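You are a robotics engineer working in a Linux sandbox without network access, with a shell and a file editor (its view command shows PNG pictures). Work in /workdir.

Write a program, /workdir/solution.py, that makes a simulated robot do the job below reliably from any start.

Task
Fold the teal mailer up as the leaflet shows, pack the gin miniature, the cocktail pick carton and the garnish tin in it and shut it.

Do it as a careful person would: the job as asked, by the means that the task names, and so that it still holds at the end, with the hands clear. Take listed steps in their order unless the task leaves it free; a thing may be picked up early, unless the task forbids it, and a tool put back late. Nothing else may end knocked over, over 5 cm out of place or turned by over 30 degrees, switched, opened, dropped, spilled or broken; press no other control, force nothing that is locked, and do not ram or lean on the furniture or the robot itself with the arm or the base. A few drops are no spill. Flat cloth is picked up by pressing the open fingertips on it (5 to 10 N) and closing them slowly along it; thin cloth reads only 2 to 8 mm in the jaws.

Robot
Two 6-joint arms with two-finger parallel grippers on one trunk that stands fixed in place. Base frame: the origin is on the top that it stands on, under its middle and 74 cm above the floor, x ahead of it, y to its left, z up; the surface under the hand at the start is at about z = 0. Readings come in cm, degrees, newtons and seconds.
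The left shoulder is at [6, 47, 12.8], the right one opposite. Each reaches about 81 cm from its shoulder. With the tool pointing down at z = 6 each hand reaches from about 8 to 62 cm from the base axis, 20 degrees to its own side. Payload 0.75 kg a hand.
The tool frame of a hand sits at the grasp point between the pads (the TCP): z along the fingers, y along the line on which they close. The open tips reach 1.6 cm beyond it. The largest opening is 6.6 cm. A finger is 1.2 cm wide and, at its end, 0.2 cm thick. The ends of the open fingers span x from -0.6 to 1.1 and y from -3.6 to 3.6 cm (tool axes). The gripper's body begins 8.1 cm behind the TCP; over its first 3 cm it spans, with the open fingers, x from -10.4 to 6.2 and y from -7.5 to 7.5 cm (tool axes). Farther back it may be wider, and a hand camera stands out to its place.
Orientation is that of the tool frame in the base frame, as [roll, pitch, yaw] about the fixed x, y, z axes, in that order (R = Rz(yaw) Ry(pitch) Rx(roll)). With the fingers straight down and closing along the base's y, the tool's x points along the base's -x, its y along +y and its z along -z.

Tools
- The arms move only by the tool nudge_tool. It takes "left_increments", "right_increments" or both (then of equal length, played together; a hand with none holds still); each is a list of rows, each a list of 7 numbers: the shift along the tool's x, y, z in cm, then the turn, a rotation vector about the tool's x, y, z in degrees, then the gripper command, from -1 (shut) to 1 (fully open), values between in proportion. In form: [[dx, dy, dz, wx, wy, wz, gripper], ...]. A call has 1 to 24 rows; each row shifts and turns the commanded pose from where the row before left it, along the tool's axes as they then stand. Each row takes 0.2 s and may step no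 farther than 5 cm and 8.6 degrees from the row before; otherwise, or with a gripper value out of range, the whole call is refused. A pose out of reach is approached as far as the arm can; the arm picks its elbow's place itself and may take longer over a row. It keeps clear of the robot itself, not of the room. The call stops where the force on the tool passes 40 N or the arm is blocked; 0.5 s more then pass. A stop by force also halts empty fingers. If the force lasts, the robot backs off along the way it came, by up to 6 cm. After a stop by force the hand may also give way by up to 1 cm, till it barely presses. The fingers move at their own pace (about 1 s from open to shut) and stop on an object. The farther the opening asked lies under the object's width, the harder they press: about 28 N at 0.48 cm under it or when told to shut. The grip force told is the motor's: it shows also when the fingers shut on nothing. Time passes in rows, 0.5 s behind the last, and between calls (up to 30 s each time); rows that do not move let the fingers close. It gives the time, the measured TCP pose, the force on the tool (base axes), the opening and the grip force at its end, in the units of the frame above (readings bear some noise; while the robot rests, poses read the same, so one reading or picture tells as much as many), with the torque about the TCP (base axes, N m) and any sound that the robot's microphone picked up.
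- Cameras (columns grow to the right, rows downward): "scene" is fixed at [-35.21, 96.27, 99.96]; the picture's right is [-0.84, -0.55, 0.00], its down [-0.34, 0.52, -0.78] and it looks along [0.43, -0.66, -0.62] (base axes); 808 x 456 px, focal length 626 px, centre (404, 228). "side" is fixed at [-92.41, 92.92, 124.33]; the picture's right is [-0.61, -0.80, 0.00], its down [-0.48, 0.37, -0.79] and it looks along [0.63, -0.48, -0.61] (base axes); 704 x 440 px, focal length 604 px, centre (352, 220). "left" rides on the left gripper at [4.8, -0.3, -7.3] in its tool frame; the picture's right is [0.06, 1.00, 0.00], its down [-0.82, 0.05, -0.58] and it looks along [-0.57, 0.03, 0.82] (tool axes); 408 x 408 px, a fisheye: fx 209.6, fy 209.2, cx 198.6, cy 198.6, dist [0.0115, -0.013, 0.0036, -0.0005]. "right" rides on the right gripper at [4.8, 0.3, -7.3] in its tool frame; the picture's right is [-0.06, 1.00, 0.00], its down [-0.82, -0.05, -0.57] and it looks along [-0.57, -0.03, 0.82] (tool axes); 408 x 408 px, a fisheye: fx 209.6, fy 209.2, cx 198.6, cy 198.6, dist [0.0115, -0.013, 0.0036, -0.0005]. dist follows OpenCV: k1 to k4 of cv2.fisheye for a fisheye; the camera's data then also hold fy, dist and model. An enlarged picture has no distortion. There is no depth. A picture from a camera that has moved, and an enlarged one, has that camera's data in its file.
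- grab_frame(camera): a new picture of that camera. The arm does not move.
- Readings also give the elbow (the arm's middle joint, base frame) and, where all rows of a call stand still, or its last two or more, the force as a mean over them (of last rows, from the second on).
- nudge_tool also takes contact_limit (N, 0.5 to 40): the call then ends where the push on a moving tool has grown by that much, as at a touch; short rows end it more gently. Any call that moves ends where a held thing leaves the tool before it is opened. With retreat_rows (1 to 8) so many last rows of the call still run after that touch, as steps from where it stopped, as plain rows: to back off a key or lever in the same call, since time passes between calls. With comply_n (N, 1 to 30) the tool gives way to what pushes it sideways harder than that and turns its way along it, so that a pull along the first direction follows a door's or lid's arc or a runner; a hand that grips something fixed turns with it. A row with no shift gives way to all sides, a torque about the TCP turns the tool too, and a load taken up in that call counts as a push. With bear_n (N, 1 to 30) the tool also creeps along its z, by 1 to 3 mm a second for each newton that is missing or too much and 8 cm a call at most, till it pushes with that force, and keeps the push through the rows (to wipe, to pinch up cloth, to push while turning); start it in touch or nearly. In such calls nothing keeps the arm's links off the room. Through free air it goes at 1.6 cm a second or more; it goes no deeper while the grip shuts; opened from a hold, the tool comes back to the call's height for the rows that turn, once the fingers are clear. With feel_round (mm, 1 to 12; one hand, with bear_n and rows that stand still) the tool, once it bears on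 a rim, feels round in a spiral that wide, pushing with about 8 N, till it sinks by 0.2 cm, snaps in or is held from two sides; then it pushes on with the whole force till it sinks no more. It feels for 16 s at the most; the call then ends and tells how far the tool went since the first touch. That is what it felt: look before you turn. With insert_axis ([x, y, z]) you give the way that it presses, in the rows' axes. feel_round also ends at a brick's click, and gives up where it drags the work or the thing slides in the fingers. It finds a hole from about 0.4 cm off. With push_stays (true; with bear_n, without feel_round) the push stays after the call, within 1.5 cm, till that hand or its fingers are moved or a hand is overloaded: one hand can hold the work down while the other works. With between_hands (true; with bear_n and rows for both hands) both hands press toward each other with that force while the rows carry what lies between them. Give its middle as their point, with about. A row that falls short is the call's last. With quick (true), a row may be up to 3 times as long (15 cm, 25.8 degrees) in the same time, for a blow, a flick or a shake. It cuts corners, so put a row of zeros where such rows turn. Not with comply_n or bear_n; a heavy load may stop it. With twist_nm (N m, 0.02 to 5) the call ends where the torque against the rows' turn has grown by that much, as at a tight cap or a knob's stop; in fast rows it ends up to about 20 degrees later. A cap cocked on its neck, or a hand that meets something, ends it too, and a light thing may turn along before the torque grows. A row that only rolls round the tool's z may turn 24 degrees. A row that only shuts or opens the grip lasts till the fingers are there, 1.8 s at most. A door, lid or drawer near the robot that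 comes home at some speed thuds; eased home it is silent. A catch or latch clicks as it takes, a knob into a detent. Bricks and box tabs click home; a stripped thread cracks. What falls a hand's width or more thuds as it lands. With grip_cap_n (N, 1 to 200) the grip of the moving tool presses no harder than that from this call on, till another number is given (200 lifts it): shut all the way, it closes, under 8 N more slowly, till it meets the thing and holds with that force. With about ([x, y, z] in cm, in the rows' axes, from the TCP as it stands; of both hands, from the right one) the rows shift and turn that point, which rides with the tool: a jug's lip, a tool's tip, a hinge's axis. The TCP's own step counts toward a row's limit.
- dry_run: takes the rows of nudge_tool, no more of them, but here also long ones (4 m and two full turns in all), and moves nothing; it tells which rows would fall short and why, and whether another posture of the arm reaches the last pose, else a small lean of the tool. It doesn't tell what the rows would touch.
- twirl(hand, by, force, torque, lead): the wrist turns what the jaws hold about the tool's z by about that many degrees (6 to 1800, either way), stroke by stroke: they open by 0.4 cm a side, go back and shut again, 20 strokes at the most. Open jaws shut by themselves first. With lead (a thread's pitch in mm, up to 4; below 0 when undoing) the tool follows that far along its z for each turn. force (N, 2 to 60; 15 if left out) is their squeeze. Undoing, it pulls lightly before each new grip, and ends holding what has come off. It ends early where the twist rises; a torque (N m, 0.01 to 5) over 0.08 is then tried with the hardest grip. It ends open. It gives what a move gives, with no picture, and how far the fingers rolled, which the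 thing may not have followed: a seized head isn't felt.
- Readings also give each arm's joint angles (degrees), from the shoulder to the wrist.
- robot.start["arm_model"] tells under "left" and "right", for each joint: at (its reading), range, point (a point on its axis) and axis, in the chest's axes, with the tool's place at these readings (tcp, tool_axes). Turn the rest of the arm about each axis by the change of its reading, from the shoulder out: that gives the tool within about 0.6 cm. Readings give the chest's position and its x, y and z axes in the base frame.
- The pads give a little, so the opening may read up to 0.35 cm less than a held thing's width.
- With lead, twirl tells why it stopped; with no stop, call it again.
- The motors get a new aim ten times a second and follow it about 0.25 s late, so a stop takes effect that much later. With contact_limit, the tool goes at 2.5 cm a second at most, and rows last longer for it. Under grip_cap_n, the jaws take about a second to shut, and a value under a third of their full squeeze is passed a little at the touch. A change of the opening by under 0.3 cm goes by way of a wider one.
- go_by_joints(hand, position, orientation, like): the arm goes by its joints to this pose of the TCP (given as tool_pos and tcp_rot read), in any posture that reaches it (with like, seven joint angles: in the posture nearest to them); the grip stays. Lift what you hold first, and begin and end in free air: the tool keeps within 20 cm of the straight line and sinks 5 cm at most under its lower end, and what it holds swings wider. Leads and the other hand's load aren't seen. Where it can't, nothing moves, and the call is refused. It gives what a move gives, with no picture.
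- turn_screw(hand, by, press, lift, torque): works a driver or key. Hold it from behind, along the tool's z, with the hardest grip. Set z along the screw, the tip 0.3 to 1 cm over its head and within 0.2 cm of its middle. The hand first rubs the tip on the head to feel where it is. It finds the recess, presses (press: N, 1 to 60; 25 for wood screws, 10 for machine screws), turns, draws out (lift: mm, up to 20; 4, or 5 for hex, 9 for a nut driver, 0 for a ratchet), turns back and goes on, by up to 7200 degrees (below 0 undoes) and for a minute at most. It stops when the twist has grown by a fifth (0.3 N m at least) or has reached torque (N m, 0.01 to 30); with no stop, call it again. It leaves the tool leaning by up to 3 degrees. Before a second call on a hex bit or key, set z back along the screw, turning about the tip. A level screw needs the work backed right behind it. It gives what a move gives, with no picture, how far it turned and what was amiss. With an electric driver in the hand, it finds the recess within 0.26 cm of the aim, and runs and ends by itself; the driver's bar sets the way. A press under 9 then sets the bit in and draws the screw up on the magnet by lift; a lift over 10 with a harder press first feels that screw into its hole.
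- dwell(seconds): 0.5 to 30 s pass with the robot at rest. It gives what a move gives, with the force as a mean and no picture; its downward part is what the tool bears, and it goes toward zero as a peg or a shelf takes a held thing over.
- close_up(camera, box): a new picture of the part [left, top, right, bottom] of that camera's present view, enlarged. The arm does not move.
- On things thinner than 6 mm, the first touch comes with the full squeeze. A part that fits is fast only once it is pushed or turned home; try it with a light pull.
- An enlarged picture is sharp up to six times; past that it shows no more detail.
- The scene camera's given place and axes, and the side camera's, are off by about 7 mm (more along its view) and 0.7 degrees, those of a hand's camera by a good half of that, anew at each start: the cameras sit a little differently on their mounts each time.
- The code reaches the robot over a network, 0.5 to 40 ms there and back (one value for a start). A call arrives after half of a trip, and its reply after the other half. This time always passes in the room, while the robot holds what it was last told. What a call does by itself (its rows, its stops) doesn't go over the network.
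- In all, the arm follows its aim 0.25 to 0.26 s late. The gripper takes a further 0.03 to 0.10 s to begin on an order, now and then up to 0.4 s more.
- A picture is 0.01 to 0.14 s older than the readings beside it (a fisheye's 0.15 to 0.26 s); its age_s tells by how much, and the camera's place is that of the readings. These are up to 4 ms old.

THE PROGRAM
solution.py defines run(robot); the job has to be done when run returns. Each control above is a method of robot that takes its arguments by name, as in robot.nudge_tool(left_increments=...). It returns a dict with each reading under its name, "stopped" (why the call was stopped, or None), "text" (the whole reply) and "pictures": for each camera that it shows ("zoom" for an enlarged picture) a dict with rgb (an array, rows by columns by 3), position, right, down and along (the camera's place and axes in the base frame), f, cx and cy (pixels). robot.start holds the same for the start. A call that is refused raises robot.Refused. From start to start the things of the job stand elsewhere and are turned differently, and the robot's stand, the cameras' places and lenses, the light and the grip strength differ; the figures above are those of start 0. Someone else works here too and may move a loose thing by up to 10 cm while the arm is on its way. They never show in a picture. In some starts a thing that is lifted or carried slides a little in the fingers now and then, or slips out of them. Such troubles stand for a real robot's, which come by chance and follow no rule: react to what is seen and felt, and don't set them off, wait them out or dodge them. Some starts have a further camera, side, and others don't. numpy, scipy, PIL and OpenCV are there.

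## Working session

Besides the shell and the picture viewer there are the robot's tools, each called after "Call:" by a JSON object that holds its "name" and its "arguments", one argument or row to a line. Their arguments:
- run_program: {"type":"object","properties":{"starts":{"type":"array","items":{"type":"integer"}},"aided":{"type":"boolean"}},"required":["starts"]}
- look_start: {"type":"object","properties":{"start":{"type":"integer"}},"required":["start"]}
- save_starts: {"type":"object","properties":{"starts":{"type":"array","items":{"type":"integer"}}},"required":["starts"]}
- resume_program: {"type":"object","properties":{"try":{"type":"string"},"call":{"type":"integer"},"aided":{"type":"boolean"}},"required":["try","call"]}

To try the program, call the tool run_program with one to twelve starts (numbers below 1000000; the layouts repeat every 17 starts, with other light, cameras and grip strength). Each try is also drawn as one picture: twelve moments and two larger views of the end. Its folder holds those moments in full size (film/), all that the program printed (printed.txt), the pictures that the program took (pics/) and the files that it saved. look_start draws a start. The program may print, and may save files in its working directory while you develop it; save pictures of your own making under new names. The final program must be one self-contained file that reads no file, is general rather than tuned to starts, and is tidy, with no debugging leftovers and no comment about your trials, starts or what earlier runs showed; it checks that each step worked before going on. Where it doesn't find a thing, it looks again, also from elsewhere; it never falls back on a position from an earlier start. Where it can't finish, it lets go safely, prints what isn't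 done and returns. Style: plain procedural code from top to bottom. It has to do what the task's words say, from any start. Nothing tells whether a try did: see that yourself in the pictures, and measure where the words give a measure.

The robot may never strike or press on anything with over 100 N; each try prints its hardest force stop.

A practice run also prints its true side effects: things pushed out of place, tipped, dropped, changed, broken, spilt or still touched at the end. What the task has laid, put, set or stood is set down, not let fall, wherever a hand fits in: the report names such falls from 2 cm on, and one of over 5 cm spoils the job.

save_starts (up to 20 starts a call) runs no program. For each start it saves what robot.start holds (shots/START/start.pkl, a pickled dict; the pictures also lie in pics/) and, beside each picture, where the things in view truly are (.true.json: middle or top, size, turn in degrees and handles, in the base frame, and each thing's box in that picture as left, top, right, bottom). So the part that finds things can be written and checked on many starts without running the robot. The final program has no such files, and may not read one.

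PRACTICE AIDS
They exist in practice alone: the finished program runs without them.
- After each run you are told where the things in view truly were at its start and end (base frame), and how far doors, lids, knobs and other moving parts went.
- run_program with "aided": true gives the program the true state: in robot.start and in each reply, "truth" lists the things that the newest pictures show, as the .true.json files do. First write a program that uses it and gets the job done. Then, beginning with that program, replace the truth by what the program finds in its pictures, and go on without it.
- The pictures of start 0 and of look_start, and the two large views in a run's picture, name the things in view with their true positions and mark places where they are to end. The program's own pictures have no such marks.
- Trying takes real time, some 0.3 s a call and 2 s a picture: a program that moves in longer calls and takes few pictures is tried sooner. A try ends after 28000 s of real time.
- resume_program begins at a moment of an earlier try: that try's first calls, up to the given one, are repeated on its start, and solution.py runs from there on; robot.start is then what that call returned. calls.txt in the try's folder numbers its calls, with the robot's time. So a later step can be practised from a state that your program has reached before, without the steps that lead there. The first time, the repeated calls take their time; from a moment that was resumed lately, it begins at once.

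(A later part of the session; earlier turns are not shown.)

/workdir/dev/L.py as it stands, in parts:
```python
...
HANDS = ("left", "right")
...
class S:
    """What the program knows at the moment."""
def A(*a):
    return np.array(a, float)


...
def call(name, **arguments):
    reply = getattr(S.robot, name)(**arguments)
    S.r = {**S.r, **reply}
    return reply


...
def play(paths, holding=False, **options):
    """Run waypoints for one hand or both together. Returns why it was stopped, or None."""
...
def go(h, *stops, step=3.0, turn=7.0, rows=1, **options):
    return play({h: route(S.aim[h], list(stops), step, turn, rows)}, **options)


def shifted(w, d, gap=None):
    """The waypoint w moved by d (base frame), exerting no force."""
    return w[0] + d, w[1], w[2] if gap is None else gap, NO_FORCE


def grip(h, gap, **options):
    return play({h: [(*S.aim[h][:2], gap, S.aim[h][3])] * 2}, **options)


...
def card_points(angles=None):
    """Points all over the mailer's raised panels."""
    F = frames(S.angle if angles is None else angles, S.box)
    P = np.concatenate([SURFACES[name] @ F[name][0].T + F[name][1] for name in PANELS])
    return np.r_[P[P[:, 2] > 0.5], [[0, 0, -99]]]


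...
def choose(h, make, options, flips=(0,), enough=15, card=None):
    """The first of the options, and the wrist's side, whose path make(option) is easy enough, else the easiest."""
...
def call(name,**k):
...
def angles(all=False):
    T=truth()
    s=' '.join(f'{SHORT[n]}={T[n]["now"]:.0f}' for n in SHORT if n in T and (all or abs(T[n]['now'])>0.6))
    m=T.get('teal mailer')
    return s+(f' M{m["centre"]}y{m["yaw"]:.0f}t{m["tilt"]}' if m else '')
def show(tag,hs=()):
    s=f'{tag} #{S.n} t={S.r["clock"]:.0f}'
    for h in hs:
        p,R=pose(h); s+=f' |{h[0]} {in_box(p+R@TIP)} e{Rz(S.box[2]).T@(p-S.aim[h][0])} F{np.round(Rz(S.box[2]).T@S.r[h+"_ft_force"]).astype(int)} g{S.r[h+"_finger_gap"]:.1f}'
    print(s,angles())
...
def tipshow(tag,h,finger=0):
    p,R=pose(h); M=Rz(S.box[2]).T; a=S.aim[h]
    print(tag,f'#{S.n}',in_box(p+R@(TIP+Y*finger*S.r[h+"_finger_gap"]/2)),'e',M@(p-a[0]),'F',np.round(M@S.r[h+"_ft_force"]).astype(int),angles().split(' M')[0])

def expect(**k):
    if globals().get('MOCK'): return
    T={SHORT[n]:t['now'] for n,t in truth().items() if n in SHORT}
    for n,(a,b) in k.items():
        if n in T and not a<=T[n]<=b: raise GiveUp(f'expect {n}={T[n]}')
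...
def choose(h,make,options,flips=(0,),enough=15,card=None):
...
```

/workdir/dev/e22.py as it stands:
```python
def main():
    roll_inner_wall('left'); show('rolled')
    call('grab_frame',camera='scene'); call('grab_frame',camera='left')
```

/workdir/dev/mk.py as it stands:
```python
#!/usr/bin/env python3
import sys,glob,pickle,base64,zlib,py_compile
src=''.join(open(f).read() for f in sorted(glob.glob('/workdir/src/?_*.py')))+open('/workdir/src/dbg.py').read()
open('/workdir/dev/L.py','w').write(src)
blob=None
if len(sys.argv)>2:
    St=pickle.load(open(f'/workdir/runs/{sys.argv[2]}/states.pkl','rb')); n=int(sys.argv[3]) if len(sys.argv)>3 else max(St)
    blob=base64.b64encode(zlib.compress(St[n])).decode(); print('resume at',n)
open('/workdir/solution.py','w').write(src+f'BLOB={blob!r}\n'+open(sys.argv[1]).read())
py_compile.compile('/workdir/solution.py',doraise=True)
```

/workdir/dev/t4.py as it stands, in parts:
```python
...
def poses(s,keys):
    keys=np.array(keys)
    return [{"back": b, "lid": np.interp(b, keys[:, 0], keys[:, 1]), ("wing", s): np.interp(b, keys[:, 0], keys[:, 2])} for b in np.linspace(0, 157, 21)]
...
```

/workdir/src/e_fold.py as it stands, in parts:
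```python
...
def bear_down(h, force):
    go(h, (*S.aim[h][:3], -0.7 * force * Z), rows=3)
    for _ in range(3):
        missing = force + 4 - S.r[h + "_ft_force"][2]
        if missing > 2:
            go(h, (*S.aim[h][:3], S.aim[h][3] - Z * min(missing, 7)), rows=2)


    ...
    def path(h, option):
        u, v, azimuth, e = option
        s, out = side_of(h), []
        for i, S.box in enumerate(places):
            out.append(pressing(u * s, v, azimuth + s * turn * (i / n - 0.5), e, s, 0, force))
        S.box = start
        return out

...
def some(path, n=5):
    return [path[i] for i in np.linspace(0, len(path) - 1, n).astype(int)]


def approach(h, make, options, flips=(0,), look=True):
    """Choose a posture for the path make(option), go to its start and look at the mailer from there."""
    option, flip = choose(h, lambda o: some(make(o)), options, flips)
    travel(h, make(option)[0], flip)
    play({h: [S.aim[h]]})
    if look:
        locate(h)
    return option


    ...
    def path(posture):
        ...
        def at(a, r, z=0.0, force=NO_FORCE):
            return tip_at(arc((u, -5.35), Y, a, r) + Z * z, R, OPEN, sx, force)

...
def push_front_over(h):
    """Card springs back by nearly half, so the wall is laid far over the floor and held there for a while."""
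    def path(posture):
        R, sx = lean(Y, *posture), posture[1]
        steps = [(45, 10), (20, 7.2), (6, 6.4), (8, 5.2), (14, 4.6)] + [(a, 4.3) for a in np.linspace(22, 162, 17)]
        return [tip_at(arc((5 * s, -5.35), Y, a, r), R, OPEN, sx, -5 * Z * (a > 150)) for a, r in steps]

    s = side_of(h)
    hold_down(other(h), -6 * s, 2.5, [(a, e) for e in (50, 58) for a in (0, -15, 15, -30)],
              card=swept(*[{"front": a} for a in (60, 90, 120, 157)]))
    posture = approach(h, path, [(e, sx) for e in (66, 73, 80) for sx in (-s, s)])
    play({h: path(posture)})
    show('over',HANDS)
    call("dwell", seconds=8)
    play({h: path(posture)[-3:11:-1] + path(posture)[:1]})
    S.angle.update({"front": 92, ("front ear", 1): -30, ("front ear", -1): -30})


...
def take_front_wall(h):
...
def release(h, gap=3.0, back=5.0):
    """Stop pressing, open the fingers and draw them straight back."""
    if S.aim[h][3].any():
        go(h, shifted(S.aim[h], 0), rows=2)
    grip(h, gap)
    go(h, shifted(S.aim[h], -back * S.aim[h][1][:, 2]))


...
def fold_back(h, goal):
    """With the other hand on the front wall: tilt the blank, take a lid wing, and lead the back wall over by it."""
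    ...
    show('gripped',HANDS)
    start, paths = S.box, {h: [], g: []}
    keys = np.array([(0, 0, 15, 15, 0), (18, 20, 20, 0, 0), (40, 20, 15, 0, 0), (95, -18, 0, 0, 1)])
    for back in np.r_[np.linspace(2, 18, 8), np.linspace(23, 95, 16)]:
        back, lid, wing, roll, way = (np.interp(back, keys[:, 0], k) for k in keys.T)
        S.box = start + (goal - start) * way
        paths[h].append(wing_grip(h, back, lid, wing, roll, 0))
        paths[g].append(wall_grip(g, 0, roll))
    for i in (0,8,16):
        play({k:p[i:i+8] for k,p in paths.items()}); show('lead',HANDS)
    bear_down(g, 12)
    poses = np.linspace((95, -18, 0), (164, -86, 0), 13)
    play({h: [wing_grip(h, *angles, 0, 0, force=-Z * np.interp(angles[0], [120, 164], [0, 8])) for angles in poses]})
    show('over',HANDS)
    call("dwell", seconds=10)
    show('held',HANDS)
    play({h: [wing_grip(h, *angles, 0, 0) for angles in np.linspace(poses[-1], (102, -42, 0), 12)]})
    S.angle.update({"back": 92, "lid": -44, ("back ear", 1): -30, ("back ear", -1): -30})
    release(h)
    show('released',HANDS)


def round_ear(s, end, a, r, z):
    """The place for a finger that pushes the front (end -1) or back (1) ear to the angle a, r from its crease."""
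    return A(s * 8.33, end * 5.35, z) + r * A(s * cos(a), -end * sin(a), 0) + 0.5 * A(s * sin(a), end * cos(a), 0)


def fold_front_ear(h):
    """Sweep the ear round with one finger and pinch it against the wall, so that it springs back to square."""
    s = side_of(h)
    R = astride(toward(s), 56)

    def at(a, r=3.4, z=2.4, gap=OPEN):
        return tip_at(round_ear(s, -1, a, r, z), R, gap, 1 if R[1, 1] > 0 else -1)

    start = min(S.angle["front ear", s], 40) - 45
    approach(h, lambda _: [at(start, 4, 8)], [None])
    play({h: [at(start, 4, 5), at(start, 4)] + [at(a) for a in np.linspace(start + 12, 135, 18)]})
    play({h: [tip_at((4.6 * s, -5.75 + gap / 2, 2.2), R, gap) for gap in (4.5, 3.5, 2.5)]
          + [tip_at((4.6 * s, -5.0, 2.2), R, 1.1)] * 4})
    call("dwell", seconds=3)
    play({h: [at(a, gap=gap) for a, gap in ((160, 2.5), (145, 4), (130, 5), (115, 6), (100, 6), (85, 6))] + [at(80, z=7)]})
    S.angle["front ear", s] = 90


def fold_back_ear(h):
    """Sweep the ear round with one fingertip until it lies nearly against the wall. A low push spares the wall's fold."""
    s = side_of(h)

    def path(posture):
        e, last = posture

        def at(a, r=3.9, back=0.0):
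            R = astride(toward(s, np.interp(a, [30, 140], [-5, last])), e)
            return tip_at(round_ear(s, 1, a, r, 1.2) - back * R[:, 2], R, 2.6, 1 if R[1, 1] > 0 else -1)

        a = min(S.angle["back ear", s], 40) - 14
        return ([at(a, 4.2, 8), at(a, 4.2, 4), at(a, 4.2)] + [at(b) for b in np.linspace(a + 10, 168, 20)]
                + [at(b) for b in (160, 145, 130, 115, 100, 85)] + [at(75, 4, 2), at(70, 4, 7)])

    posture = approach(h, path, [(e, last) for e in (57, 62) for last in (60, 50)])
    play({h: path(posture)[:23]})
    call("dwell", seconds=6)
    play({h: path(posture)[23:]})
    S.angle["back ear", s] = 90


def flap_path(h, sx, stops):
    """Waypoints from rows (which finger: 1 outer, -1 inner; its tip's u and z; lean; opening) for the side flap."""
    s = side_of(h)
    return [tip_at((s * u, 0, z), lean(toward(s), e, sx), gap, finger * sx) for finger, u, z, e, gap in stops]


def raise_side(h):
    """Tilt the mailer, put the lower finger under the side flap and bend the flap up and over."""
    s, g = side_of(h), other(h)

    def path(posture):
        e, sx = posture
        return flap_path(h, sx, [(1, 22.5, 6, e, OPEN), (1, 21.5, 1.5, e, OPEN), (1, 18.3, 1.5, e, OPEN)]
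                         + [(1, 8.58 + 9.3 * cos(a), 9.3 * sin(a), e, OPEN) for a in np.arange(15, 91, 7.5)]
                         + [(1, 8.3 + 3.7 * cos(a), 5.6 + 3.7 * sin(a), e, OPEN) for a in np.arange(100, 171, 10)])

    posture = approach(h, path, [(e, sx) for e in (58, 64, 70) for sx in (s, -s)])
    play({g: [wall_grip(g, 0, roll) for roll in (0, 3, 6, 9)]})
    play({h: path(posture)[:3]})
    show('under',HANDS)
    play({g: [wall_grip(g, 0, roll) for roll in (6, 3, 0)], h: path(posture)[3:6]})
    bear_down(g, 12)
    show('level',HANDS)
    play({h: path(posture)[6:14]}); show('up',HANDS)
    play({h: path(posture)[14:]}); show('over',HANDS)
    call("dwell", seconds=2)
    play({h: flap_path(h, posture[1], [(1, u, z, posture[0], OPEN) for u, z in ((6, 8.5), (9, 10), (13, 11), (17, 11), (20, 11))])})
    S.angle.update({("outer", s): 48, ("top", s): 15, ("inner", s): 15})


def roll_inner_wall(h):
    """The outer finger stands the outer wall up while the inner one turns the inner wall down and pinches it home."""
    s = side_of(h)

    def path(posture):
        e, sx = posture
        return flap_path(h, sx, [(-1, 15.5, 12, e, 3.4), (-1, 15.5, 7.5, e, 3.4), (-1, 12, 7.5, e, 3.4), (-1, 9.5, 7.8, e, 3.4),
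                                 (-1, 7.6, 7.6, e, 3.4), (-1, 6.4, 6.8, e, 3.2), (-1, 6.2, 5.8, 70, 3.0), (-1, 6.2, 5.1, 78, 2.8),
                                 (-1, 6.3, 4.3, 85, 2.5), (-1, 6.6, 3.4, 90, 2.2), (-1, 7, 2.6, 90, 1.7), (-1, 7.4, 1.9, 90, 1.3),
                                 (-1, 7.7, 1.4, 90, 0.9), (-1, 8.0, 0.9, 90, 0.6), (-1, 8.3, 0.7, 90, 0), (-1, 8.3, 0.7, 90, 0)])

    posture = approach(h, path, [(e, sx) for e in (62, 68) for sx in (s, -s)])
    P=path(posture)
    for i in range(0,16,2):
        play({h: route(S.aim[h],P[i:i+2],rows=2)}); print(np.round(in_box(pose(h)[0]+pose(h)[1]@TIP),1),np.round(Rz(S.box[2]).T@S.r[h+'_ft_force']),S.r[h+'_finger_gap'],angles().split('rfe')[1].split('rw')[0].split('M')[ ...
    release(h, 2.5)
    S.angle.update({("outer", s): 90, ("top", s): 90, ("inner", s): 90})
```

```bash
cd /workdir; python3 - <<'E'
s=open('/workdir/src/e_fold.py').read()
s=s.replace("def approach(h, make, options, flips=(0,), look=True):","def approach(h, make, options, flips=(0,), look=True, after=None):")
s=s.replace("option, flip = choose(h, lambda o: some(make(o)), options, flips)","option, flip = choose(h, lambda o: some(make(o)), options, flips, card=card_points({**S.angle, **(after or {})}))")
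s=s.replace("posture = approach(h, path, [(e, sx) for e in (62, 68) for sx in (s, -s)])","rolled = {(\"outer\", s): 90, (\"top\", s): 90, (\"inner\", s): 90}\n    posture = approach(h, path, [(e, sx) for e in (62, 68) for sx in (s, -s)], after=rolled)")
s=s.replace("""S.angle.update({("outer", s): 90, ("top", s): 90, ("inner", s): 90})""","S.angle.update(rolled)")
s=s.replace("""{("outer", s): 48, ("top", s): 15, ("inner", s): 15}""","""{("outer", s): 48, ("top", s): 30, ("inner", s): 10}""")
open('/workdir/src/e_fold.py','w').write(s)
E
python3 dev/mk.py dev/e22.py 035_start6 177; python3 dev/mock.py 6 | tail -3
```

```text
resume at 177
IndexError: list index out of range

mock ok t= 3 calls 181
```

Call:
{"name": "resume_program", "arguments": {
  "try": "035_start6",
  "call": 177,
  "aided": true
}}

```text
start 6: the program ran to its end; ended at 334 s after 17 calls; force stops 0; side effects: kit box front is still touched; kit box right roll is still touched; picture: runs/037_start6/film.png
truly, at the start (base frame, cm): teal mailer middle [23.4, 2.9, 0.1], turned 109.0 degrees; gin miniature middle [10.7, -24.0, 1.0], turned 2.0 degrees; teal mailer inside top [23.0, 2.7, 0.2], turned 109.0 degrees; cocktail pick carton middle [4.9, 20.5, 0.9], turned -161.0 degrees; garnish tin middle [26.8, 31.4, 0.9], turned -58.0 degrees; teal mailer left outer wall middle [27.0, -7.8, 0.1], turned to -0.0 degrees (shut 90.0, open 0.0); teal mailer left front ear middle [34.2, -4.7, 0.1], turned to -0.0 degrees (shut 90.0, open 0.0); teal mailer front wall middle [30.9, 5.4, 0.1], turned to 0.0 degrees (shut 90.0, open 0.0); teal mailer left wall top middle [27.9, -10.6, 0.1], turned to 0.0 degrees (shut 90.0, open 0.0); teal mailer left inner wall middle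 [28.8, -13.4, 0.1], turned to 0.0 degrees (shut 90.0, open 0.0); teal mailer left back ear middle [19.3, -9.8, 0.1], turned to 0.0 degrees (shut 90.0, open 0.0); teal mailer back wall middle [15.7, 0.3, 0.1], turned to -0.0 degrees (shut 90.0, open 0.0); teal mailer right front ear middle [27.4, 15.5, 0.1], turned to -0.0 degrees (shut 90.0, open 0.0); teal mailer right outer wall middle [19.7, 13.6, 0.1], turned to -0.0 degrees (shut 90.0, open 0.0); teal mailer left lid wing middle [11.2, -11.6, 0.1], turned to 0.0 degrees (shut 90.0, open 0.0); teal mailer lid middle [8.2, -2.3, 0.1], turned to -0.0 degrees (shut 90.0, open 0.0)
truly, at the end (base frame, cm): teal mailer middle [26.7, 0.5, 0.1], turned 90.0 degrees; gin miniature middle [10.7, -24.0, 1.0], turned 2.0 degrees; teal mailer inside top [26.3, 0.5, 0.2], turned 90.0 degrees; cocktail pick carton middle [4.9, 20.5, 0.9], turned -161.0 degrees; garnish tin middle [26.8, 31.4, 0.9], turned -58.0 degrees; teal mailer right wall top middle [26.8, 9.8, 5.7], turned to 39.2 degrees (shut 90.0, open 0.0); teal mailer right inner wall middle [26.8, 7.0, 5.4], turned to 70.3 degrees (shut 90.0, open 0.0); teal mailer right outer wall middle [26.8, 9.5, 2.8], turned to 81.1 degrees (shut 90.0, open 0.0); teal mailer left front ear middle [29.7, -7.5, 2.7], turned to 98.7 degrees (shut 90.0, open 0.0); teal mailer front wall middle [32.1, 0.4, 2.8], turned to 90.2 degrees (shut 90.0, open 0.0); teal mailer right front ear middle [29.8, 8.8, 2.7], turned to 89.5 degrees (shut 90.0, open 0.0); teal mailer right back ear middle [23.4, 8.9, 3.0], turned to 88.0 degrees (shut 90.0, open 0.0); teal mailer left back ear middle [23.2, -7.5, 3.0], turned to 97.8 degrees (shut 90.0, open 0.0); teal mailer left outer wall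 middle [26.7, -10.8, 0.1], turned to 0.7 degrees (shut 90.0, open 0.0); teal mailer back wall middle [21.0, 0.5, 2.8], turned to 81.4 degrees (shut 90.0, open 0.0); teal mailer right lid wing middle [16.1, 10.3, 8.4], turned to -5.4 degrees (shut 90.0, open 0.0)
truly, parts that move: teal mailer left outer wall turns from 90 (shut) to 0 (open) degrees: -0 at the start, -0 to 0.8 on the way, 0.7 at the end; teal mailer left front ear turns from 90 (shut) to 0 (open) degrees: -0 at the start, -0 to 98.7 on the way, 98.7 at the end; teal mailer front wall turns from 90 (shut) to 0 (open) degrees: 0 at the start, 0 to 91.1 on the way, 90.2 at the end; teal mailer left wall top turns from 90 (shut) to 0 (open) degrees: 0 at the start, 0 to 0 on the way, 0 at the end; teal mailer left inner wall turns from 90 (shut) to 0 (open) degrees: 0 at the start, 0 to 1.1 on the way, 1.1 at the end; teal mailer left back ear turns from 90 (shut) to 0 (open) degrees: 0 at the start, 0 to 97.8 on the way, 97.8 at the end; teal mailer back wall turns from 90 (shut) to 0 (open) degrees: -0 at the start, -0 to 81.7 on the way, 81.4 at the end; teal mailer right front ear turns from 90 (shut) to 0 (open) degrees: -0 at the start, -0 to 99.5 on the way, 89.5 at the end
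[17.1  0.1  6.6] [-1.  0.  4.] 3.38 =100 rbe=94 ro=49 rt=38 ri=2 
[11.2 -0.   6.8] [5. 4. 2.] 3.4 =100 rbe=94 ro=68 rt=45 ri=3 
[ 7.6 -0.2  6. ] [6. 3. 2.] 3.18 =100 rbe=95 ro=90 rt=59 ri=6 
[ 7.4 -0.1  5.1] [7. 4. 3.] 2.91 =100 rbe=99 ro=91 rt=67 ri=36 
[ 7.7 -0.1  3.4] [6. 3. 2.] 2.16 =98 rbe=93 ro=90 rt=57 ri=91 
  STOP 186 stopped in row 4 (left hand): the held thing left the tool; the commanded pose is now the measured one
[ 8.1 -0.   2. ] [3. 1. 4.] 1.39 =90 rbe=89 ro=90 rt=54 ri=114 
  STOP 188 stopped in row 4 (left hand): the held thing left the tool; the commanded pose is now the measured one
[8.4 0.  0.6] [-4. -1.  4.] 0.65 =90 rbe=90 ro=90 rt=59 ri=121 
[8.4 0.  0.6] [-1. -0.  5.] 0.5 =90 rbe=90 ro=90 rt=58 ri=121 
rolled #192 t=334 F=90 B=81 lfe=99 lbe=98 lo=1 rfe=90 rbe=88 ro=81 rt=39 ri=71 rw=-5 M[26.7, 0.5, 0.1]y90t0
```

```bash
cd /workdir; python3 - <<'E'
s=open('/workdir/src/e_fold.py').read()
s=s.replace("""    show('over',HANDS)
    call("dwell", seconds=10)
    show('held',HANDS)
""","""    bear_down(h, 20)
    show('over',[h])
    call("dwell", seconds=25)
    show('held',[h])
""")
s=s.replace("""    for i in (0,8,16):
        play({k:p[i:i+8] for k,p in paths.items()}); show('lead',HANDS)
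""","""    play(paths, holding=True)
""")
s=s.replace("np.linspace(poses[-1], (102, -42, 0), 12)","np.linspace(poses[-1], (108, -42, 0), 12)")
s=s.replace("round_ear(s, 1, a, r, 1.2)","round_ear(s, 1, a, r, 1.0)").replace("np.linspace(a + 10, 168, 20)","np.linspace(a + 10, 162, 20)").replace("[at(b) for b in (160, 145, 130, 115, 100, 85)]","[at(b) for b in (155, 145, 130, 115, 100, 85)]")
s=s.replace("""    call("dwell", seconds=6)
    play({h: path(posture)[23:]})""","""    call("dwell", seconds=5)
    play({h: path(posture)[23:]})""")
s=s.replace("""R, 1.1)] * 4})
    call("dwell", seconds=3)""","""R, 1.1)] * 4})
    call("dwell", seconds=1.5)""")
a=s.index("        return flap_path(h, sx, [(-1, 15.5, 12"); b=s.index("    rolled = {")
s=s[:a]+'''        return flap_path(h, sx, [(-1, 16, 12, e, 4.4), (-1, 16, 7.8, e, 4.4), (-1, 12, 7.8, e, 4.4), (-1, 9.5, 8.3, e, 4.4),
                                 (-1, 7.2, 8.2, e, 4.4), (-1, 5.6, 7.1, e, 4.2), (-1, 5.2, 5.9, 70, 4.0), (-1, 5.2, 4.9, 78, 3.8),
                                 (-1, 5.4, 3.9, 85, 3.4), (-1, 5.9, 2.9, 90, 2.9), (-1, 6.5, 2.1, 90, 2.2), (-1, 7.1, 1.5, 90, 1.6),
                                 (-1, 7.6, 1.1, 90, 1.1), (-1, 8.0, 0.9, 90, 0.6), (-1, 8.3, 0.8, 90, 0), (-1, 8.3, 0.8, 90, 0)])

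'''+s[b:]
s=s.replace("angles().split('rfe')[1].split('rw')[0].split('M')[0])","angles().split(' M')[0])")
s=s.replace("""    show('under',HANDS)
""","").replace("""    show('level',HANDS)
    play({h: path(posture)[6:14]}); show('up',HANDS)
    play({h: path(posture)[14:]}); show('over',HANDS)""","""    play({h: path(posture)[6:]}); show('over')""")
open('/workdir/src/e_fold.py','w').write(s)
E
cat > dev/e21.py <<'E'
def main():
    S.angle.update({("front ear", 1): -40, ("front ear", -1): -40,'front':90})
    fold_back('right',A(26,0,90)); expect(B=(80,110))
    fold_back_ear('right'); fold_front_ear('right'); show('left ears')
    expect(lbe=(85,120),lfe=(85,120),B=(70,100))
    take_front_wall('right'); bear_down('right',12); release('left')
    fold_back_ear('left'); fold_front_ear('left'); show('right ears'); expect(rfe=(85,120),rbe=(85,120),B=(70,100))
    raise_side('left'); show('raised'); expect(ro=(30,70))
    roll_inner_wall('left'); show('rolled')
    call('grab_frame',camera='scene'); call('grab_frame',camera='left')
E
python3 dev/mk.py dev/e21.py 031_start6 101; python3 dev/mock.py 6 | tail -5
```

```text
resume at 101
[7.4 0.  2.8] [0. 0. 0.] 2.9 
[8.3 0.1 1. ] [0. 0. 0.] 1.5999999999999999 
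[ 8.2 -0.2  2.2] [0. 0. 0.] 0.6000000000000002 
[8.  0.1 0.9] [0. 0. 0.] 0.0 
mock ok t= 162 calls 193
```

Call:
{"name": "resume_program", "arguments": {
  "try": "031_start6",
  "call": 101,
  "aided": true
}}

```text
start 6: the program ran to its end; ended at 340 s after 90 calls; force stops 0; side effects: kit box front is still touched; kit box right side is still touched; kit box right inner is still touched; picture: runs/038_start6/film.png
truly, at the start (base frame, cm): teal mailer middle [23.4, 2.9, 0.1], turned 109.0 degrees; gin miniature middle [10.7, -24.0, 1.0], turned 2.0 degrees; teal mailer inside top [23.0, 2.7, 0.2], turned 109.0 degrees; cocktail pick carton middle [4.9, 20.5, 0.9], turned -161.0 degrees; garnish tin middle [26.8, 31.4, 0.9], turned -58.0 degrees; teal mailer left outer wall middle [27.0, -7.8, 0.1], turned to -0.0 degrees (shut 90.0, open 0.0); teal mailer left front ear middle [34.2, -4.7, 0.1], turned to -0.0 degrees (shut 90.0, open 0.0); teal mailer front wall middle [30.9, 5.4, 0.1], turned to 0.0 degrees (shut 90.0, open 0.0); teal mailer left wall top middle [27.9, -10.6, 0.1], turned to 0.0 degrees (shut 90.0, open 0.0); teal mailer left inner wall middle [28.8, -13.4, 0.1], turned to 0.0 degrees (shut 90.0, open 0.0); teal mailer left back ear middle [19.3, -9.8, 0.1], turned to 0.0 degrees (shut 90.0, open 0.0); teal mailer back wall middle [15.7, 0.3, 0.1], turned to -0.0 degrees (shut 90.0, open 0.0); teal mailer right front ear middle [27.4, 15.5, 0.1], turned to -0.0 degrees (shut 90.0, open 0.0); teal mailer right outer wall middle [19.7, 13.6, 0.1], turned to -0.0 degrees (shut 90.0, open 0.0); teal mailer left lid wing middle [11.2, -11.6, 0.1], turned to 0.0 degrees (shut 90.0, open 0.0); teal mailer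 lid middle [8.2, -2.3, 0.1], turned to -0.0 degrees (shut 90.0, open 0.0)
truly, at the end (base frame, cm): teal mailer middle [26.2, 0.0, 0.1], turned 89.0 degrees; gin miniature middle [10.7, -24.0, 1.0], turned 2.0 degrees; teal mailer inside top [25.8, 0.0, 0.2], turned 89.0 degrees; cocktail pick carton middle [4.9, 20.5, 0.9], turned -161.0 degrees; garnish tin middle [26.8, 31.4, 0.9], turned -58.0 degrees; teal mailer right wall top middle [26.4, 8.8, 5.6], turned to 66.4 degrees (shut 90.0, open 0.0); teal mailer right inner wall middle [26.3, 6.3, 4.5], turned to 55.5 degrees (shut 90.0, open 0.0); teal mailer right outer wall middle [26.3, 8.8, 2.8], turned to 85.5 degrees (shut 90.0, open 0.0); teal mailer left front ear middle [29.1, -8.1, 2.6], turned to 95.7 degrees (shut 90.0, open 0.0); teal mailer right front ear middle [29.3, 8.4, 2.6], turned to 89.4 degrees (shut 90.0, open 0.0); teal mailer right back ear middle [23.1, 8.4, 2.9], turned to 89.3 degrees (shut 90.0, open 0.0); teal mailer front wall middle [31.5, 0.0, 2.8], turned to 90.7 degrees (shut 90.0, open 0.0); teal mailer left back ear middle [22.9, -8.0, 2.8], turned to 96.4 degrees (shut 90.0, open 0.0); teal mailer left outer wall middle [26.0, -11.3, 0.2], turned to 0.7 degrees (shut 90.0, open 0.0); teal mailer back wall middle [20.6, 0.1, 2.8], turned to 85.4 degrees (shut 90.0, open 0.0); teal mailer right lid wing middle [15.8, 9.9, 8.1], turned to -13.6 degrees (shut 90.0, open 0.0)
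truly, parts that move: teal mailer left outer wall turns from 90 (shut) to 0 (open) degrees: -0 at the start, -0 to 6.5 on the way, 0.7 at the end; teal mailer left front ear turns from 90 (shut) to 0 (open) degrees: -0 at the start, -42.1 to 171.2 on the way, 95.7 at the end; teal mailer front wall turns from 90 (shut) to 0 (open) degrees: 0 at the start, 0 to 93.2 on the way, 90.7 at the end; teal mailer left wall top turns from 90 (shut) to 0 (open) degrees: 0 at the start, -0.1 to 0 on the way, -0 at the end; teal mailer left inner wall turns from 90 (shut) to 0 (open) degrees: 0 at the start, 0 to 1.4 on the way, 1.3 at the end; teal mailer left back ear turns from 90 (shut) to 0 (open) degrees: 0 at the start, -80.1 to 165.1 on the way, 96.4 at the end; teal mailer back wall turns from 90 (shut) to 0 (open) degrees: -0 at the start, -1.1 to 167.1 on the way, 85.4 at the end; teal mailer right front ear turns from 90 (shut) to 0 (open) degrees: -0 at the start, -42.1 to 172 on the way, 89.4 at the end
gripped #109 t=184 |l [ 5.01 -5.15  4.2 ] e[0.08 0.19 0.12] F[-5 -3 -3] g0.1 |r [-9.01 17.09  5.35] e[ 0.02  0.08 -0.03] F[4 0 3] g0.1 F=88 B=-1 L=2 lfe=-42 lw=14 rfe=-42 ro=12 rt=2 ri=1 M[31.9, 0.4, 2.7]y89t15
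over #119 t=201 |r [-9.88  1.39  7.66] e[ 0.02 -0.06 -0.03] F[12 -6 13] g0.1 F=90 B=161 L=-88 lbe=-55 lw=-6 rfe=-42 rw=1 M[26.8, 0.6, 0.1]y93t0
held #120 t=226 |r [-10.14   1.3    7.18] e[-0.24 -0.14 -0.49] F[ 7 -3 15] g0.1 F=91 B=167 L=-93 lbe=-80 lw=-5 rfe=-42 rw=1 M[26.5, 0.3, 0.1]y93t0
released #123 t=231 |l [ 4.34 -4.79  2.36] e[ 0.31  0.53 -0.63] F[ 2 -1 19] g0.1 |r [-14.71   6.27  11.18] e[0.19 0.04 0.25] F[ 4 -2 -6] g3.0 F=90 B=95 lbe=-46 lw=1 rfe=-42 rbe=-46 rt=1 ri=1 M[26.1, 0.6, 0.1]y90t0
left ears #138 t=264 F=90 B=86 lfe=96 lbe=97 rfe=-42 rbe=-46 rt=1 M[26.0, 0.7, 0.1]y89t0
right ears #163 t=304 F=91 B=86 lfe=96 lbe=96 rfe=96 rbe=98 rt=1 ri=1 M[26.2, 0.4, 0.1]y89t0
over #174 t=320 F=90 B=86 L=-53 lfe=96 lbe=96 lo=1 rfe=96 rbe=98 ro=90 rt=74 ri=13 M[26.1, 0.4, 0.1]y88t0
raised #176 t=324 F=91 B=86 lfe=96 lbe=96 lo=1 li=1 rfe=96 ro=48 rt=41 ri=2 rw=-14 M[26.1, 0.3, 0.1]y88t0
[18.1  0.   6.8] [ 0. -0.  4.] 4.41 F=91 B=86 lfe=96 lbe=96 lo=1 li=1 rfe=96 rbe=98 ro=48 rt=41 ri=2
[11.5  0.   7.2] [6. 4. 0.] 4.41 F=90 B=86 lfe=96 lbe=96 lo=1 rfe=96 rbe=98 ro=71 rt=45 ri=2 rw=-14
[7.5 0.  6.1] [5. 3. 2.] 4.18 F=90 B=86 lfe=96 lbe=96 lo=1 rfe=96 rbe=98 ro=91 rt=63 ri=5 rw=-14
[ 7.3 -0.2  4.5] [9. 3. 3.] 3.91 F=90 B=86 lfe=96 lbe=96 lo=1 rfe=111 rbe=98 ro=91 rt=93 ri=9 rw=-14
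[ 7.7 -0.4  3. ] [16.  3.  5.] 2.85 F=90 B=86 lfe=96 lbe=96 lo=1 rfe=98 rbe=94 ro=91 rt=93 ri=47 rw=-14
[ 8.  -0.4  2.1] [ 8. -0. 18.] 1.7 F=90 B=86 lfe=96 lbe=96 lo=1 rfe=94 rbe=92 ro=90 rt=100 ri=61 rw=-14
[ 8.2 -0.4  2.1] [10. -0. 32.] 1.27 F=90 B=86 lfe=96 lbe=96 lo=1 rfe=94 rbe=92 ro=91 rt=83 ri=85 rw=-14
[ 8.3 -0.4  2.1] [15. -1. 34.] 1.26 F=90 B=86 lfe=96 lbe=96 lo=1 rfe=94 rbe=92 ro=91 rt=82 ri=87 rw=-14
rolled #189 t=340 F=91 B=85 lfe=96 lbe=96 lo=1 rfe=89 rbe=89 ro=86 rt=66 ri=56 rw=-14 M[26.2, 0.0, 0.1]y89t0
```

```bash
cd /workdir; python3 - <<'E'
s=open('/workdir/src/e_fold.py').read()
a=s.index("        return flap_path(h, sx, [(-1, 16, 12"); b=s.index("    rolled = {")
s=s[:a]+'''        return flap_path(h, sx, [(-1, 16, 12, e, 4.6), (-1, 16, 7.8, e, 4.6), (-1, 12, 7.8, e, 4.6), (-1, 9.5, 8.3, e, 4.6),
                                 (-1, 7.2, 8.4, e, 4.6), (-1, 5.2, 7.3, e, 4.6), (-1, 4.7, 5.9, 70, 4.5), (-1, 4.6, 4.7, 78, 4.4),
                                 (-1, 4.9, 3.5, 85, 4.0), (-1, 5.5, 2.5, 90, 3.3), (-1, 6.3, 2.1, 90, 2.4), (-1, 7.1, 2.1, 90, 1.6),
                                 (-1, 7.7, 2.2, 90, 1.0), (-1, 8.0, 2.2, 90, 0.6), (-1, 8.3, 2.2, 90, 0), (-1, 8.3, 2.2, 90, 0)])

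'''+s[b:]
s=s.replace("    release(h, 2.5)\n","    bear_down(h,14); show('pressed',[h])\n    release(h, 2.5)\n")
s=s.replace("angles().split(' M')[0])","angles().split(' M')[0].split('lo=1')[-1])")
open('/workdir/src/e_fold.py','w').write(s)
E
python3 dev/mk.py dev/e22.py 038_start6 176; python3 dev/mock.py 6 | tail -1
```

```text
resume at 176
mock ok t= 19 calls 196
```

Call:
{"name": "resume_program", "arguments": {
  "try": "038_start6",
  "call": 176,
  "aided": true
}}

```text
start 6: the program ran to its end; ended at 341 s after 17 calls; force stops 0; side effects: kit box front is still touched; kit box right inner is still touched; picture: runs/039_start6/film.png
truly, at the start (base frame, cm): teal mailer middle [23.4, 2.9, 0.1], turned 109.0 degrees; gin miniature middle [10.7, -24.0, 1.0], turned 2.0 degrees; teal mailer inside top [23.0, 2.7, 0.2], turned 109.0 degrees; cocktail pick carton middle [4.9, 20.5, 0.9], turned -161.0 degrees; garnish tin middle [26.8, 31.4, 0.9], turned -58.0 degrees; teal mailer left outer wall middle [27.0, -7.8, 0.1], turned to -0.0 degrees (shut 90.0, open 0.0); teal mailer left front ear middle [34.2, -4.7, 0.1], turned to -0.0 degrees (shut 90.0, open 0.0); teal mailer front wall middle [30.9, 5.4, 0.1], turned to 0.0 degrees (shut 90.0, open 0.0); teal mailer left wall top middle [27.9, -10.6, 0.1], turned to 0.0 degrees (shut 90.0, open 0.0); teal mailer left inner wall middle [28.8, -13.4, 0.1], turned to 0.0 degrees (shut 90.0, open 0.0); teal mailer left back ear middle [19.3, -9.8, 0.1], turned to 0.0 degrees (shut 90.0, open 0.0); teal mailer back wall middle [15.7, 0.3, 0.1], turned to -0.0 degrees (shut 90.0, open 0.0); teal mailer right front ear middle [27.4, 15.5, 0.1], turned to -0.0 degrees (shut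 90.0, open 0.0); teal mailer right outer wall middle [19.7, 13.6, 0.1], turned to -0.0 degrees (shut 90.0, open 0.0); teal mailer left lid wing middle [11.2, -11.6, 0.1], turned to 0.0 degrees (shut 90.0, open 0.0); teal mailer lid middle [8.2, -2.3, 0.1], turned to -0.0 degrees (shut 90.0, open 0.0)
truly, at the end (base frame, cm): teal mailer middle [26.3, -0.2, 0.1], turned 90.0 degrees; gin miniature middle [10.7, -24.0, 1.0], turned 2.0 degrees; teal mailer inside top [25.9, -0.2, 0.2], turned 90.0 degrees; cocktail pick carton middle [4.9, 20.5, 0.9], turned -161.0 degrees; garnish tin middle [26.8, 31.4, 0.9], turned -58.0 degrees; teal mailer right inner wall middle [26.3, 7.6, 6.0], turned to 47.5 degrees (shut 90.0, open 0.0); teal mailer right wall top middle [26.4, 10.3, 5.3], turned to 53.9 degrees (shut 90.0, open 0.0); teal mailer left front ear middle [29.3, -8.3, 2.6], turned to 95.7 degrees (shut 90.0, open 0.0); teal mailer front wall middle [31.6, -0.2, 2.8], turned to 90.8 degrees (shut 90.0, open 0.0); teal mailer right outer wall middle [26.3, 9.4, 2.6], turned to 68.0 degrees (shut 90.0, open 0.0); teal mailer right back ear middle [23.1, 8.2, 2.8], turned to 89.2 degrees (shut 90.0, open 0.0); teal mailer right front ear middle [29.3, 8.2, 2.6], turned to 89.4 degrees (shut 90.0, open 0.0); teal mailer left back ear middle [23.0, -8.2, 2.8], turned to 96.4 degrees (shut 90.0, open 0.0); teal mailer left outer wall middle [26.2, -11.5, 0.1], turned to 0.7 degrees (shut 90.0, open 0.0); teal mailer right lid wing middle [15.7, 9.6, 8.0], turned to -13.6 degrees (shut 90.0, open 0.0); teal mailer back wall middle [20.7, -0.1, 2.8], turned to 85.2 degrees (shut 90.0, open 0.0)
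truly, parts that move: teal mailer left outer wall turns from 90 (shut) to 0 (open) degrees: -0 at the start, -0 to 6.5 on the way, 0.7 at the end; teal mailer left front ear turns from 90 (shut) to 0 (open) degrees: -0 at the start, -42.1 to 171.2 on the way, 95.7 at the end; teal mailer front wall turns from 90 (shut) to 0 (open) degrees: 0 at the start, 0 to 93.2 on the way, 90.8 at the end; teal mailer left wall top turns from 90 (shut) to 0 (open) degrees: 0 at the start, -0.1 to 1.7 on the way, 1.2 at the end; teal mailer left inner wall turns from 90 (shut) to 0 (open) degrees: 0 at the start, 0 to 1.3 on the way, 1.3 at the end; teal mailer left back ear turns from 90 (shut) to 0 (open) degrees: 0 at the start, -80.1 to 165.1 on the way, 96.4 at the end; teal mailer back wall turns from 90 (shut) to 0 (open) degrees: -0 at the start, -1.1 to 167.1 on the way, 85.2 at the end; teal mailer right front ear turns from 90 (shut) to 0 (open) degrees: -0 at the start, -42.1 to 172 on the way, 89.4 at the end
[18.1  0.1  6.7] [-1. -1.  3.] 4.59  lt=1 rfe=96 rbe=98 ro=48 rt=41 ri=2
[11.7  0.   7.1] [ 6.  3. -1.] 4.59  lt=1 rfe=96 rbe=98 ro=72 rt=45 ri=2 rw=-14
[7.4 0.  6. ] [7. 3. 2.] 4.59  rfe=96 rbe=98 ro=91 rt=64 ri=6 rw=-14
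[ 7.1 -0.4  4.2] [13.  4.  4.] 4.49  lt=1 rfe=113 rbe=99 ro=91 rt=92 ri=11
[ 7.6 -0.5  2.7] [16.  4.  7.] 3.32  lt=1 rfe=99 rbe=95 ro=91 rt=88 ri=51
[ 8.  -0.4  2.6] [ 2. -4.  8.] 1.67  lt=1 rfe=94 rbe=93 ro=90 rt=99 ri=61
[ 8.2 -0.4  2.6] [ 0. -6.  6.] 1.26  lt=1 rfe=94 rbe=93 ro=90 rt=87 ri=80
[ 8.2 -0.4  2.5] [ 7. -5. 18.] 1.2  lt=1 rfe=94 rbe=93 ro=90 rt=84 ri=84
pressed #188 t=338 |l [ 8.18 -0.42  2.54] e[-0.1  -0.4   0.34] F[ 7 -7 25] g1.2 F=91 B=86 lfe=96 lbe=96 lo=1 lt=1 rfe=94 rbe=93 ro=90 rt=83 ri=85 M[26.3, -0.2, 0.1]y90t0
rolled #191 t=341 F=91 B=85 lfe=96 lbe=96 lo=1 rfe=89 rbe=89 ro=69 rt=54 ri=48 rw=-14 M[26.3, -0.2, 0.1]y90t0
```

```bash
cd /workdir; python3 - <<'E'
s=open('/workdir/src/e_fold.py').read()
a=s.index("        return flap_path(h, sx, [(-1, 16, 12"); b=s.index("    rolled = {")
s=s[:a]+'''        return flap_path(h, sx, [(-1, 16, 12, e, 4.6), (-1, 16, 7.8, e, 4.6), (-1, 12, 7.8, e, 4.6), (-1, 9.5, 8.3, e, 4.6),
                                 (-1, 7.2, 8.4, e, 4.8), (-1, 5.2, 7.3, e, 5.0), (-1, 4.6, 5.9, 70, 5.1), (-1, 4.4, 4.6, 78, 5.0),
                                 (-1, 4.6, 3.2, 85, 4.7), (-1, 5.1, 2.0, 90, 4.1), (-1, 5.8, 1.2, 90, 3.4), (-1, 6.4, 0.9, 90, 2.8),
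                                 (-1, 7.2, 1.0, 90, 1.8), (-1, 7.9, 1.1, 90, 0.9), (-1, 8.4, 1.2, 90, 0), (-1, 8.4, 1.2, 90, 0)])

'''+s[b:]
s=s.replace("    bear_down(h,14); show('pressed',[h])\n","    grip(h,0.9); show('loose',[h]); go(h,shifted(S.aim[h],-0.5*Z,0),rows=4); show('again',[h])\n")
open('/workdir/src/e_fold.py','w').write(s)
E
python3 dev/mk.py dev/e22.py 038_start6 176; python3 dev/mock.py 6 | tail -1
```

```text
resume at 176
mock ok t= 16 calls 193
```

Call:
{"name": "resume_program", "arguments": {
  "try": "038_start6",
  "call": 176,
  "aided": true
}}

```text
start 6: the program ran to its end; ended at 343 s after 19 calls; force stops 0; side effects: kit box front is still touched; picture: runs/040_start6/film.png
truly, at the start (base frame, cm): teal mailer middle [23.4, 2.9, 0.1], turned 109.0 degrees; gin miniature middle [10.7, -24.0, 1.0], turned 2.0 degrees; teal mailer inside top [23.0, 2.7, 0.2], turned 109.0 degrees; cocktail pick carton middle [4.9, 20.5, 0.9], turned -161.0 degrees; garnish tin middle [26.8, 31.4, 0.9], turned -58.0 degrees; teal mailer left outer wall middle [27.0, -7.8, 0.1], turned to -0.0 degrees (shut 90.0, open 0.0); teal mailer left front ear middle [34.2, -4.7, 0.1], turned to -0.0 degrees (shut 90.0, open 0.0); teal mailer front wall middle [30.9, 5.4, 0.1], turned to 0.0 degrees (shut 90.0, open 0.0); teal mailer left wall top middle [27.9, -10.6, 0.1], turned to 0.0 degrees (shut 90.0, open 0.0); teal mailer left inner wall middle [28.8, -13.4, 0.1], turned to 0.0 degrees (shut 90.0, open 0.0); teal mailer left back ear middle [19.3, -9.8, 0.1], turned to 0.0 degrees (shut 90.0, open 0.0); teal mailer back wall middle [15.7, 0.3, 0.1], turned to -0.0 degrees (shut 90.0, open 0.0); teal mailer right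 front ear middle [27.4, 15.5, 0.1], turned to -0.0 degrees (shut 90.0, open 0.0); teal mailer right outer wall middle [19.7, 13.6, 0.1], turned to -0.0 degrees (shut 90.0, open 0.0); teal mailer left lid wing middle [11.2, -11.6, 0.1], turned to 0.0 degrees (shut 90.0, open 0.0); teal mailer lid middle [8.2, -2.3, 0.1], turned to -0.0 degrees (shut 90.0, open 0.0)
truly, at the end (base frame, cm): teal mailer middle [26.5, 0.0, 0.1], turned 89.0 degrees; gin miniature middle [10.7, -24.0, 1.0], turned 2.0 degrees; teal mailer inside top [26.1, 0.0, 0.2], turned 89.0 degrees; cocktail pick carton middle [4.9, 20.5, 0.9], turned -161.0 degrees; garnish tin middle [26.8, 31.4, 0.9], turned -58.0 degrees; teal mailer right wall top middle [26.6, 8.4, 5.5], turned to 86.7 degrees (shut 90.0, open 0.0); teal mailer left front ear middle [29.3, -8.2, 2.6], turned to 95.7 degrees (shut 90.0, open 0.0); teal mailer right inner wall middle [26.6, 8.1, 2.9], turned to 92.5 degrees (shut 90.0, open 0.0); teal mailer right outer wall middle [26.7, 8.6, 2.8], turned to 89.5 degrees (shut 90.0, open 0.0); teal mailer front wall middle [31.8, -0.1, 2.8], turned to 90.3 degrees (shut 90.0, open 0.0); teal mailer right back ear middle [23.5, 8.4, 2.8], turned to 89.6 degrees (shut 90.0, open 0.0); teal mailer left back ear middle [23.0, -8.0, 2.8], turned to 96.4 degrees (shut 90.0, open 0.0); teal mailer left outer wall middle [26.2, -11.3, 0.1], turned to 0.7 degrees (shut 90.0, open 0.0); teal mailer right lid wing middle [16.2, 9.9, 8.0], turned to -13.6 degrees (shut 90.0, open 0.0); teal mailer back wall middle [20.9, 0.1, 2.8], turned to 86.0 degrees (shut 90.0, open 0.0); teal mailer left wall top middle [26.1, -14.2, 0.2], turned to 1.2 degrees (shut 90.0, open 0.0)
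truly, parts that move: teal mailer left outer wall turns from 90 (shut) to 0 (open) degrees: -0 at the start, -0 to 0.7 on the way, 0.7 at the end; teal mailer left front ear turns from 90 (shut) to 0 (open) degrees: -0 at the start, -0 to 95.7 on the way, 95.7 at the end; teal mailer front wall turns from 90 (shut) to 0 (open) degrees: 0 at the start, 0 to 91.4 on the way, 90.3 at the end; teal mailer left wall top turns from 90 (shut) to 0 (open) degrees: 0 at the start, 0 to 1.3 on the way, 1.2 at the end; teal mailer left inner wall turns from 90 (shut) to 0 (open) degrees: 0 at the start, 0 to 1.3 on the way, 1.2 at the end; teal mailer left back ear turns from 90 (shut) to 0 (open) degrees: 0 at the start, 0 to 96.4 on the way, 96.4 at the end; teal mailer back wall turns from 90 (shut) to 0 (open) degrees: -0 at the start, -0 to 86.3 on the way, 86 at the end; teal mailer right front ear turns from 90 (shut) to 0 (open) degrees: -0 at the start, -0 to -0 on the way, -0 at the end
[18.1  0.   6.8] [-1. -1.  3.] 4.59  li=1 rbe=98 ro=48 rt=41 ri=2 rw=-14
[11.7  0.1  7.2] [ 6.  3. -1.] 4.59  li=1 rbe=98 ro=71 rt=44 ri=2 rw=-14
[7.5 0.  6. ] [7. 3. 2.] 4.99  rbe=98 ro=91 rt=62 ri=5 rw=-14
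[ 6.8 -0.1  4. ] [7. 3. 1.] 4.99  rbe=97 ro=91 rt=93 ri=13 rw=-14
[ 7.2 -0.2  1.9] [8. 4. 2.] 4.09  rbe=90 ro=89 rt=100 ri=37 rw=-14
  STOP 185 stopped in row 4 (left hand): the held thing left the tool; the commanded pose is now the measured one
[ 7.9 -0.   0.9] [-6. -3.  2.] 2.74  li=1 rbe=91 ro=90 rt=103 ri=54 rw=-14
  STOP 187 stopped in row 4 (left hand): the held thing left the tool; the commanded pose is now the measured one
[8.5 0.1 0.9] [-7. -5. -2.] 0.97  li=1 rbe=90 ro=90 rt=83 ri=96 rw=-14
[8.5 0.2 0.9] [-0. -2. -0.] 0.5  li=1 rbe=90 ro=90 rt=85 ri=96 rw=-14
loose #190 t=339 |l [8.48 0.18 1.07] e[ 0.06  0.18 -0.13] F[ 2  0 -6] g0.9 F=91 B=86 lfe=96 lbe=96 lo=1 li=1 rbe=90 ro=90 rt=85 ri=94 rw=-14 M[26.4, 0.0, 0.2]y89t1
again #191 t=341 |l [ 8.49 -0.13  1.1 ] e[ 0.08 -0.13  0.4 ] F[ 3  1 15] g0.5 F=90 B=86 lfe=96 lbe=96 lo=1 li=1 rbe=90 ro=90 rt=87 ri=94 rw=-14 M[26.6, -0.1, 0.1]y89t0
rolled #193 t=342 F=90 B=86 L=-53 lfe=96 lbe=96 lo=1 rbe=90 ro=90 rt=87 ri=92 rw=-14 M[26.5, 0.0, 0.1]y89t0
```

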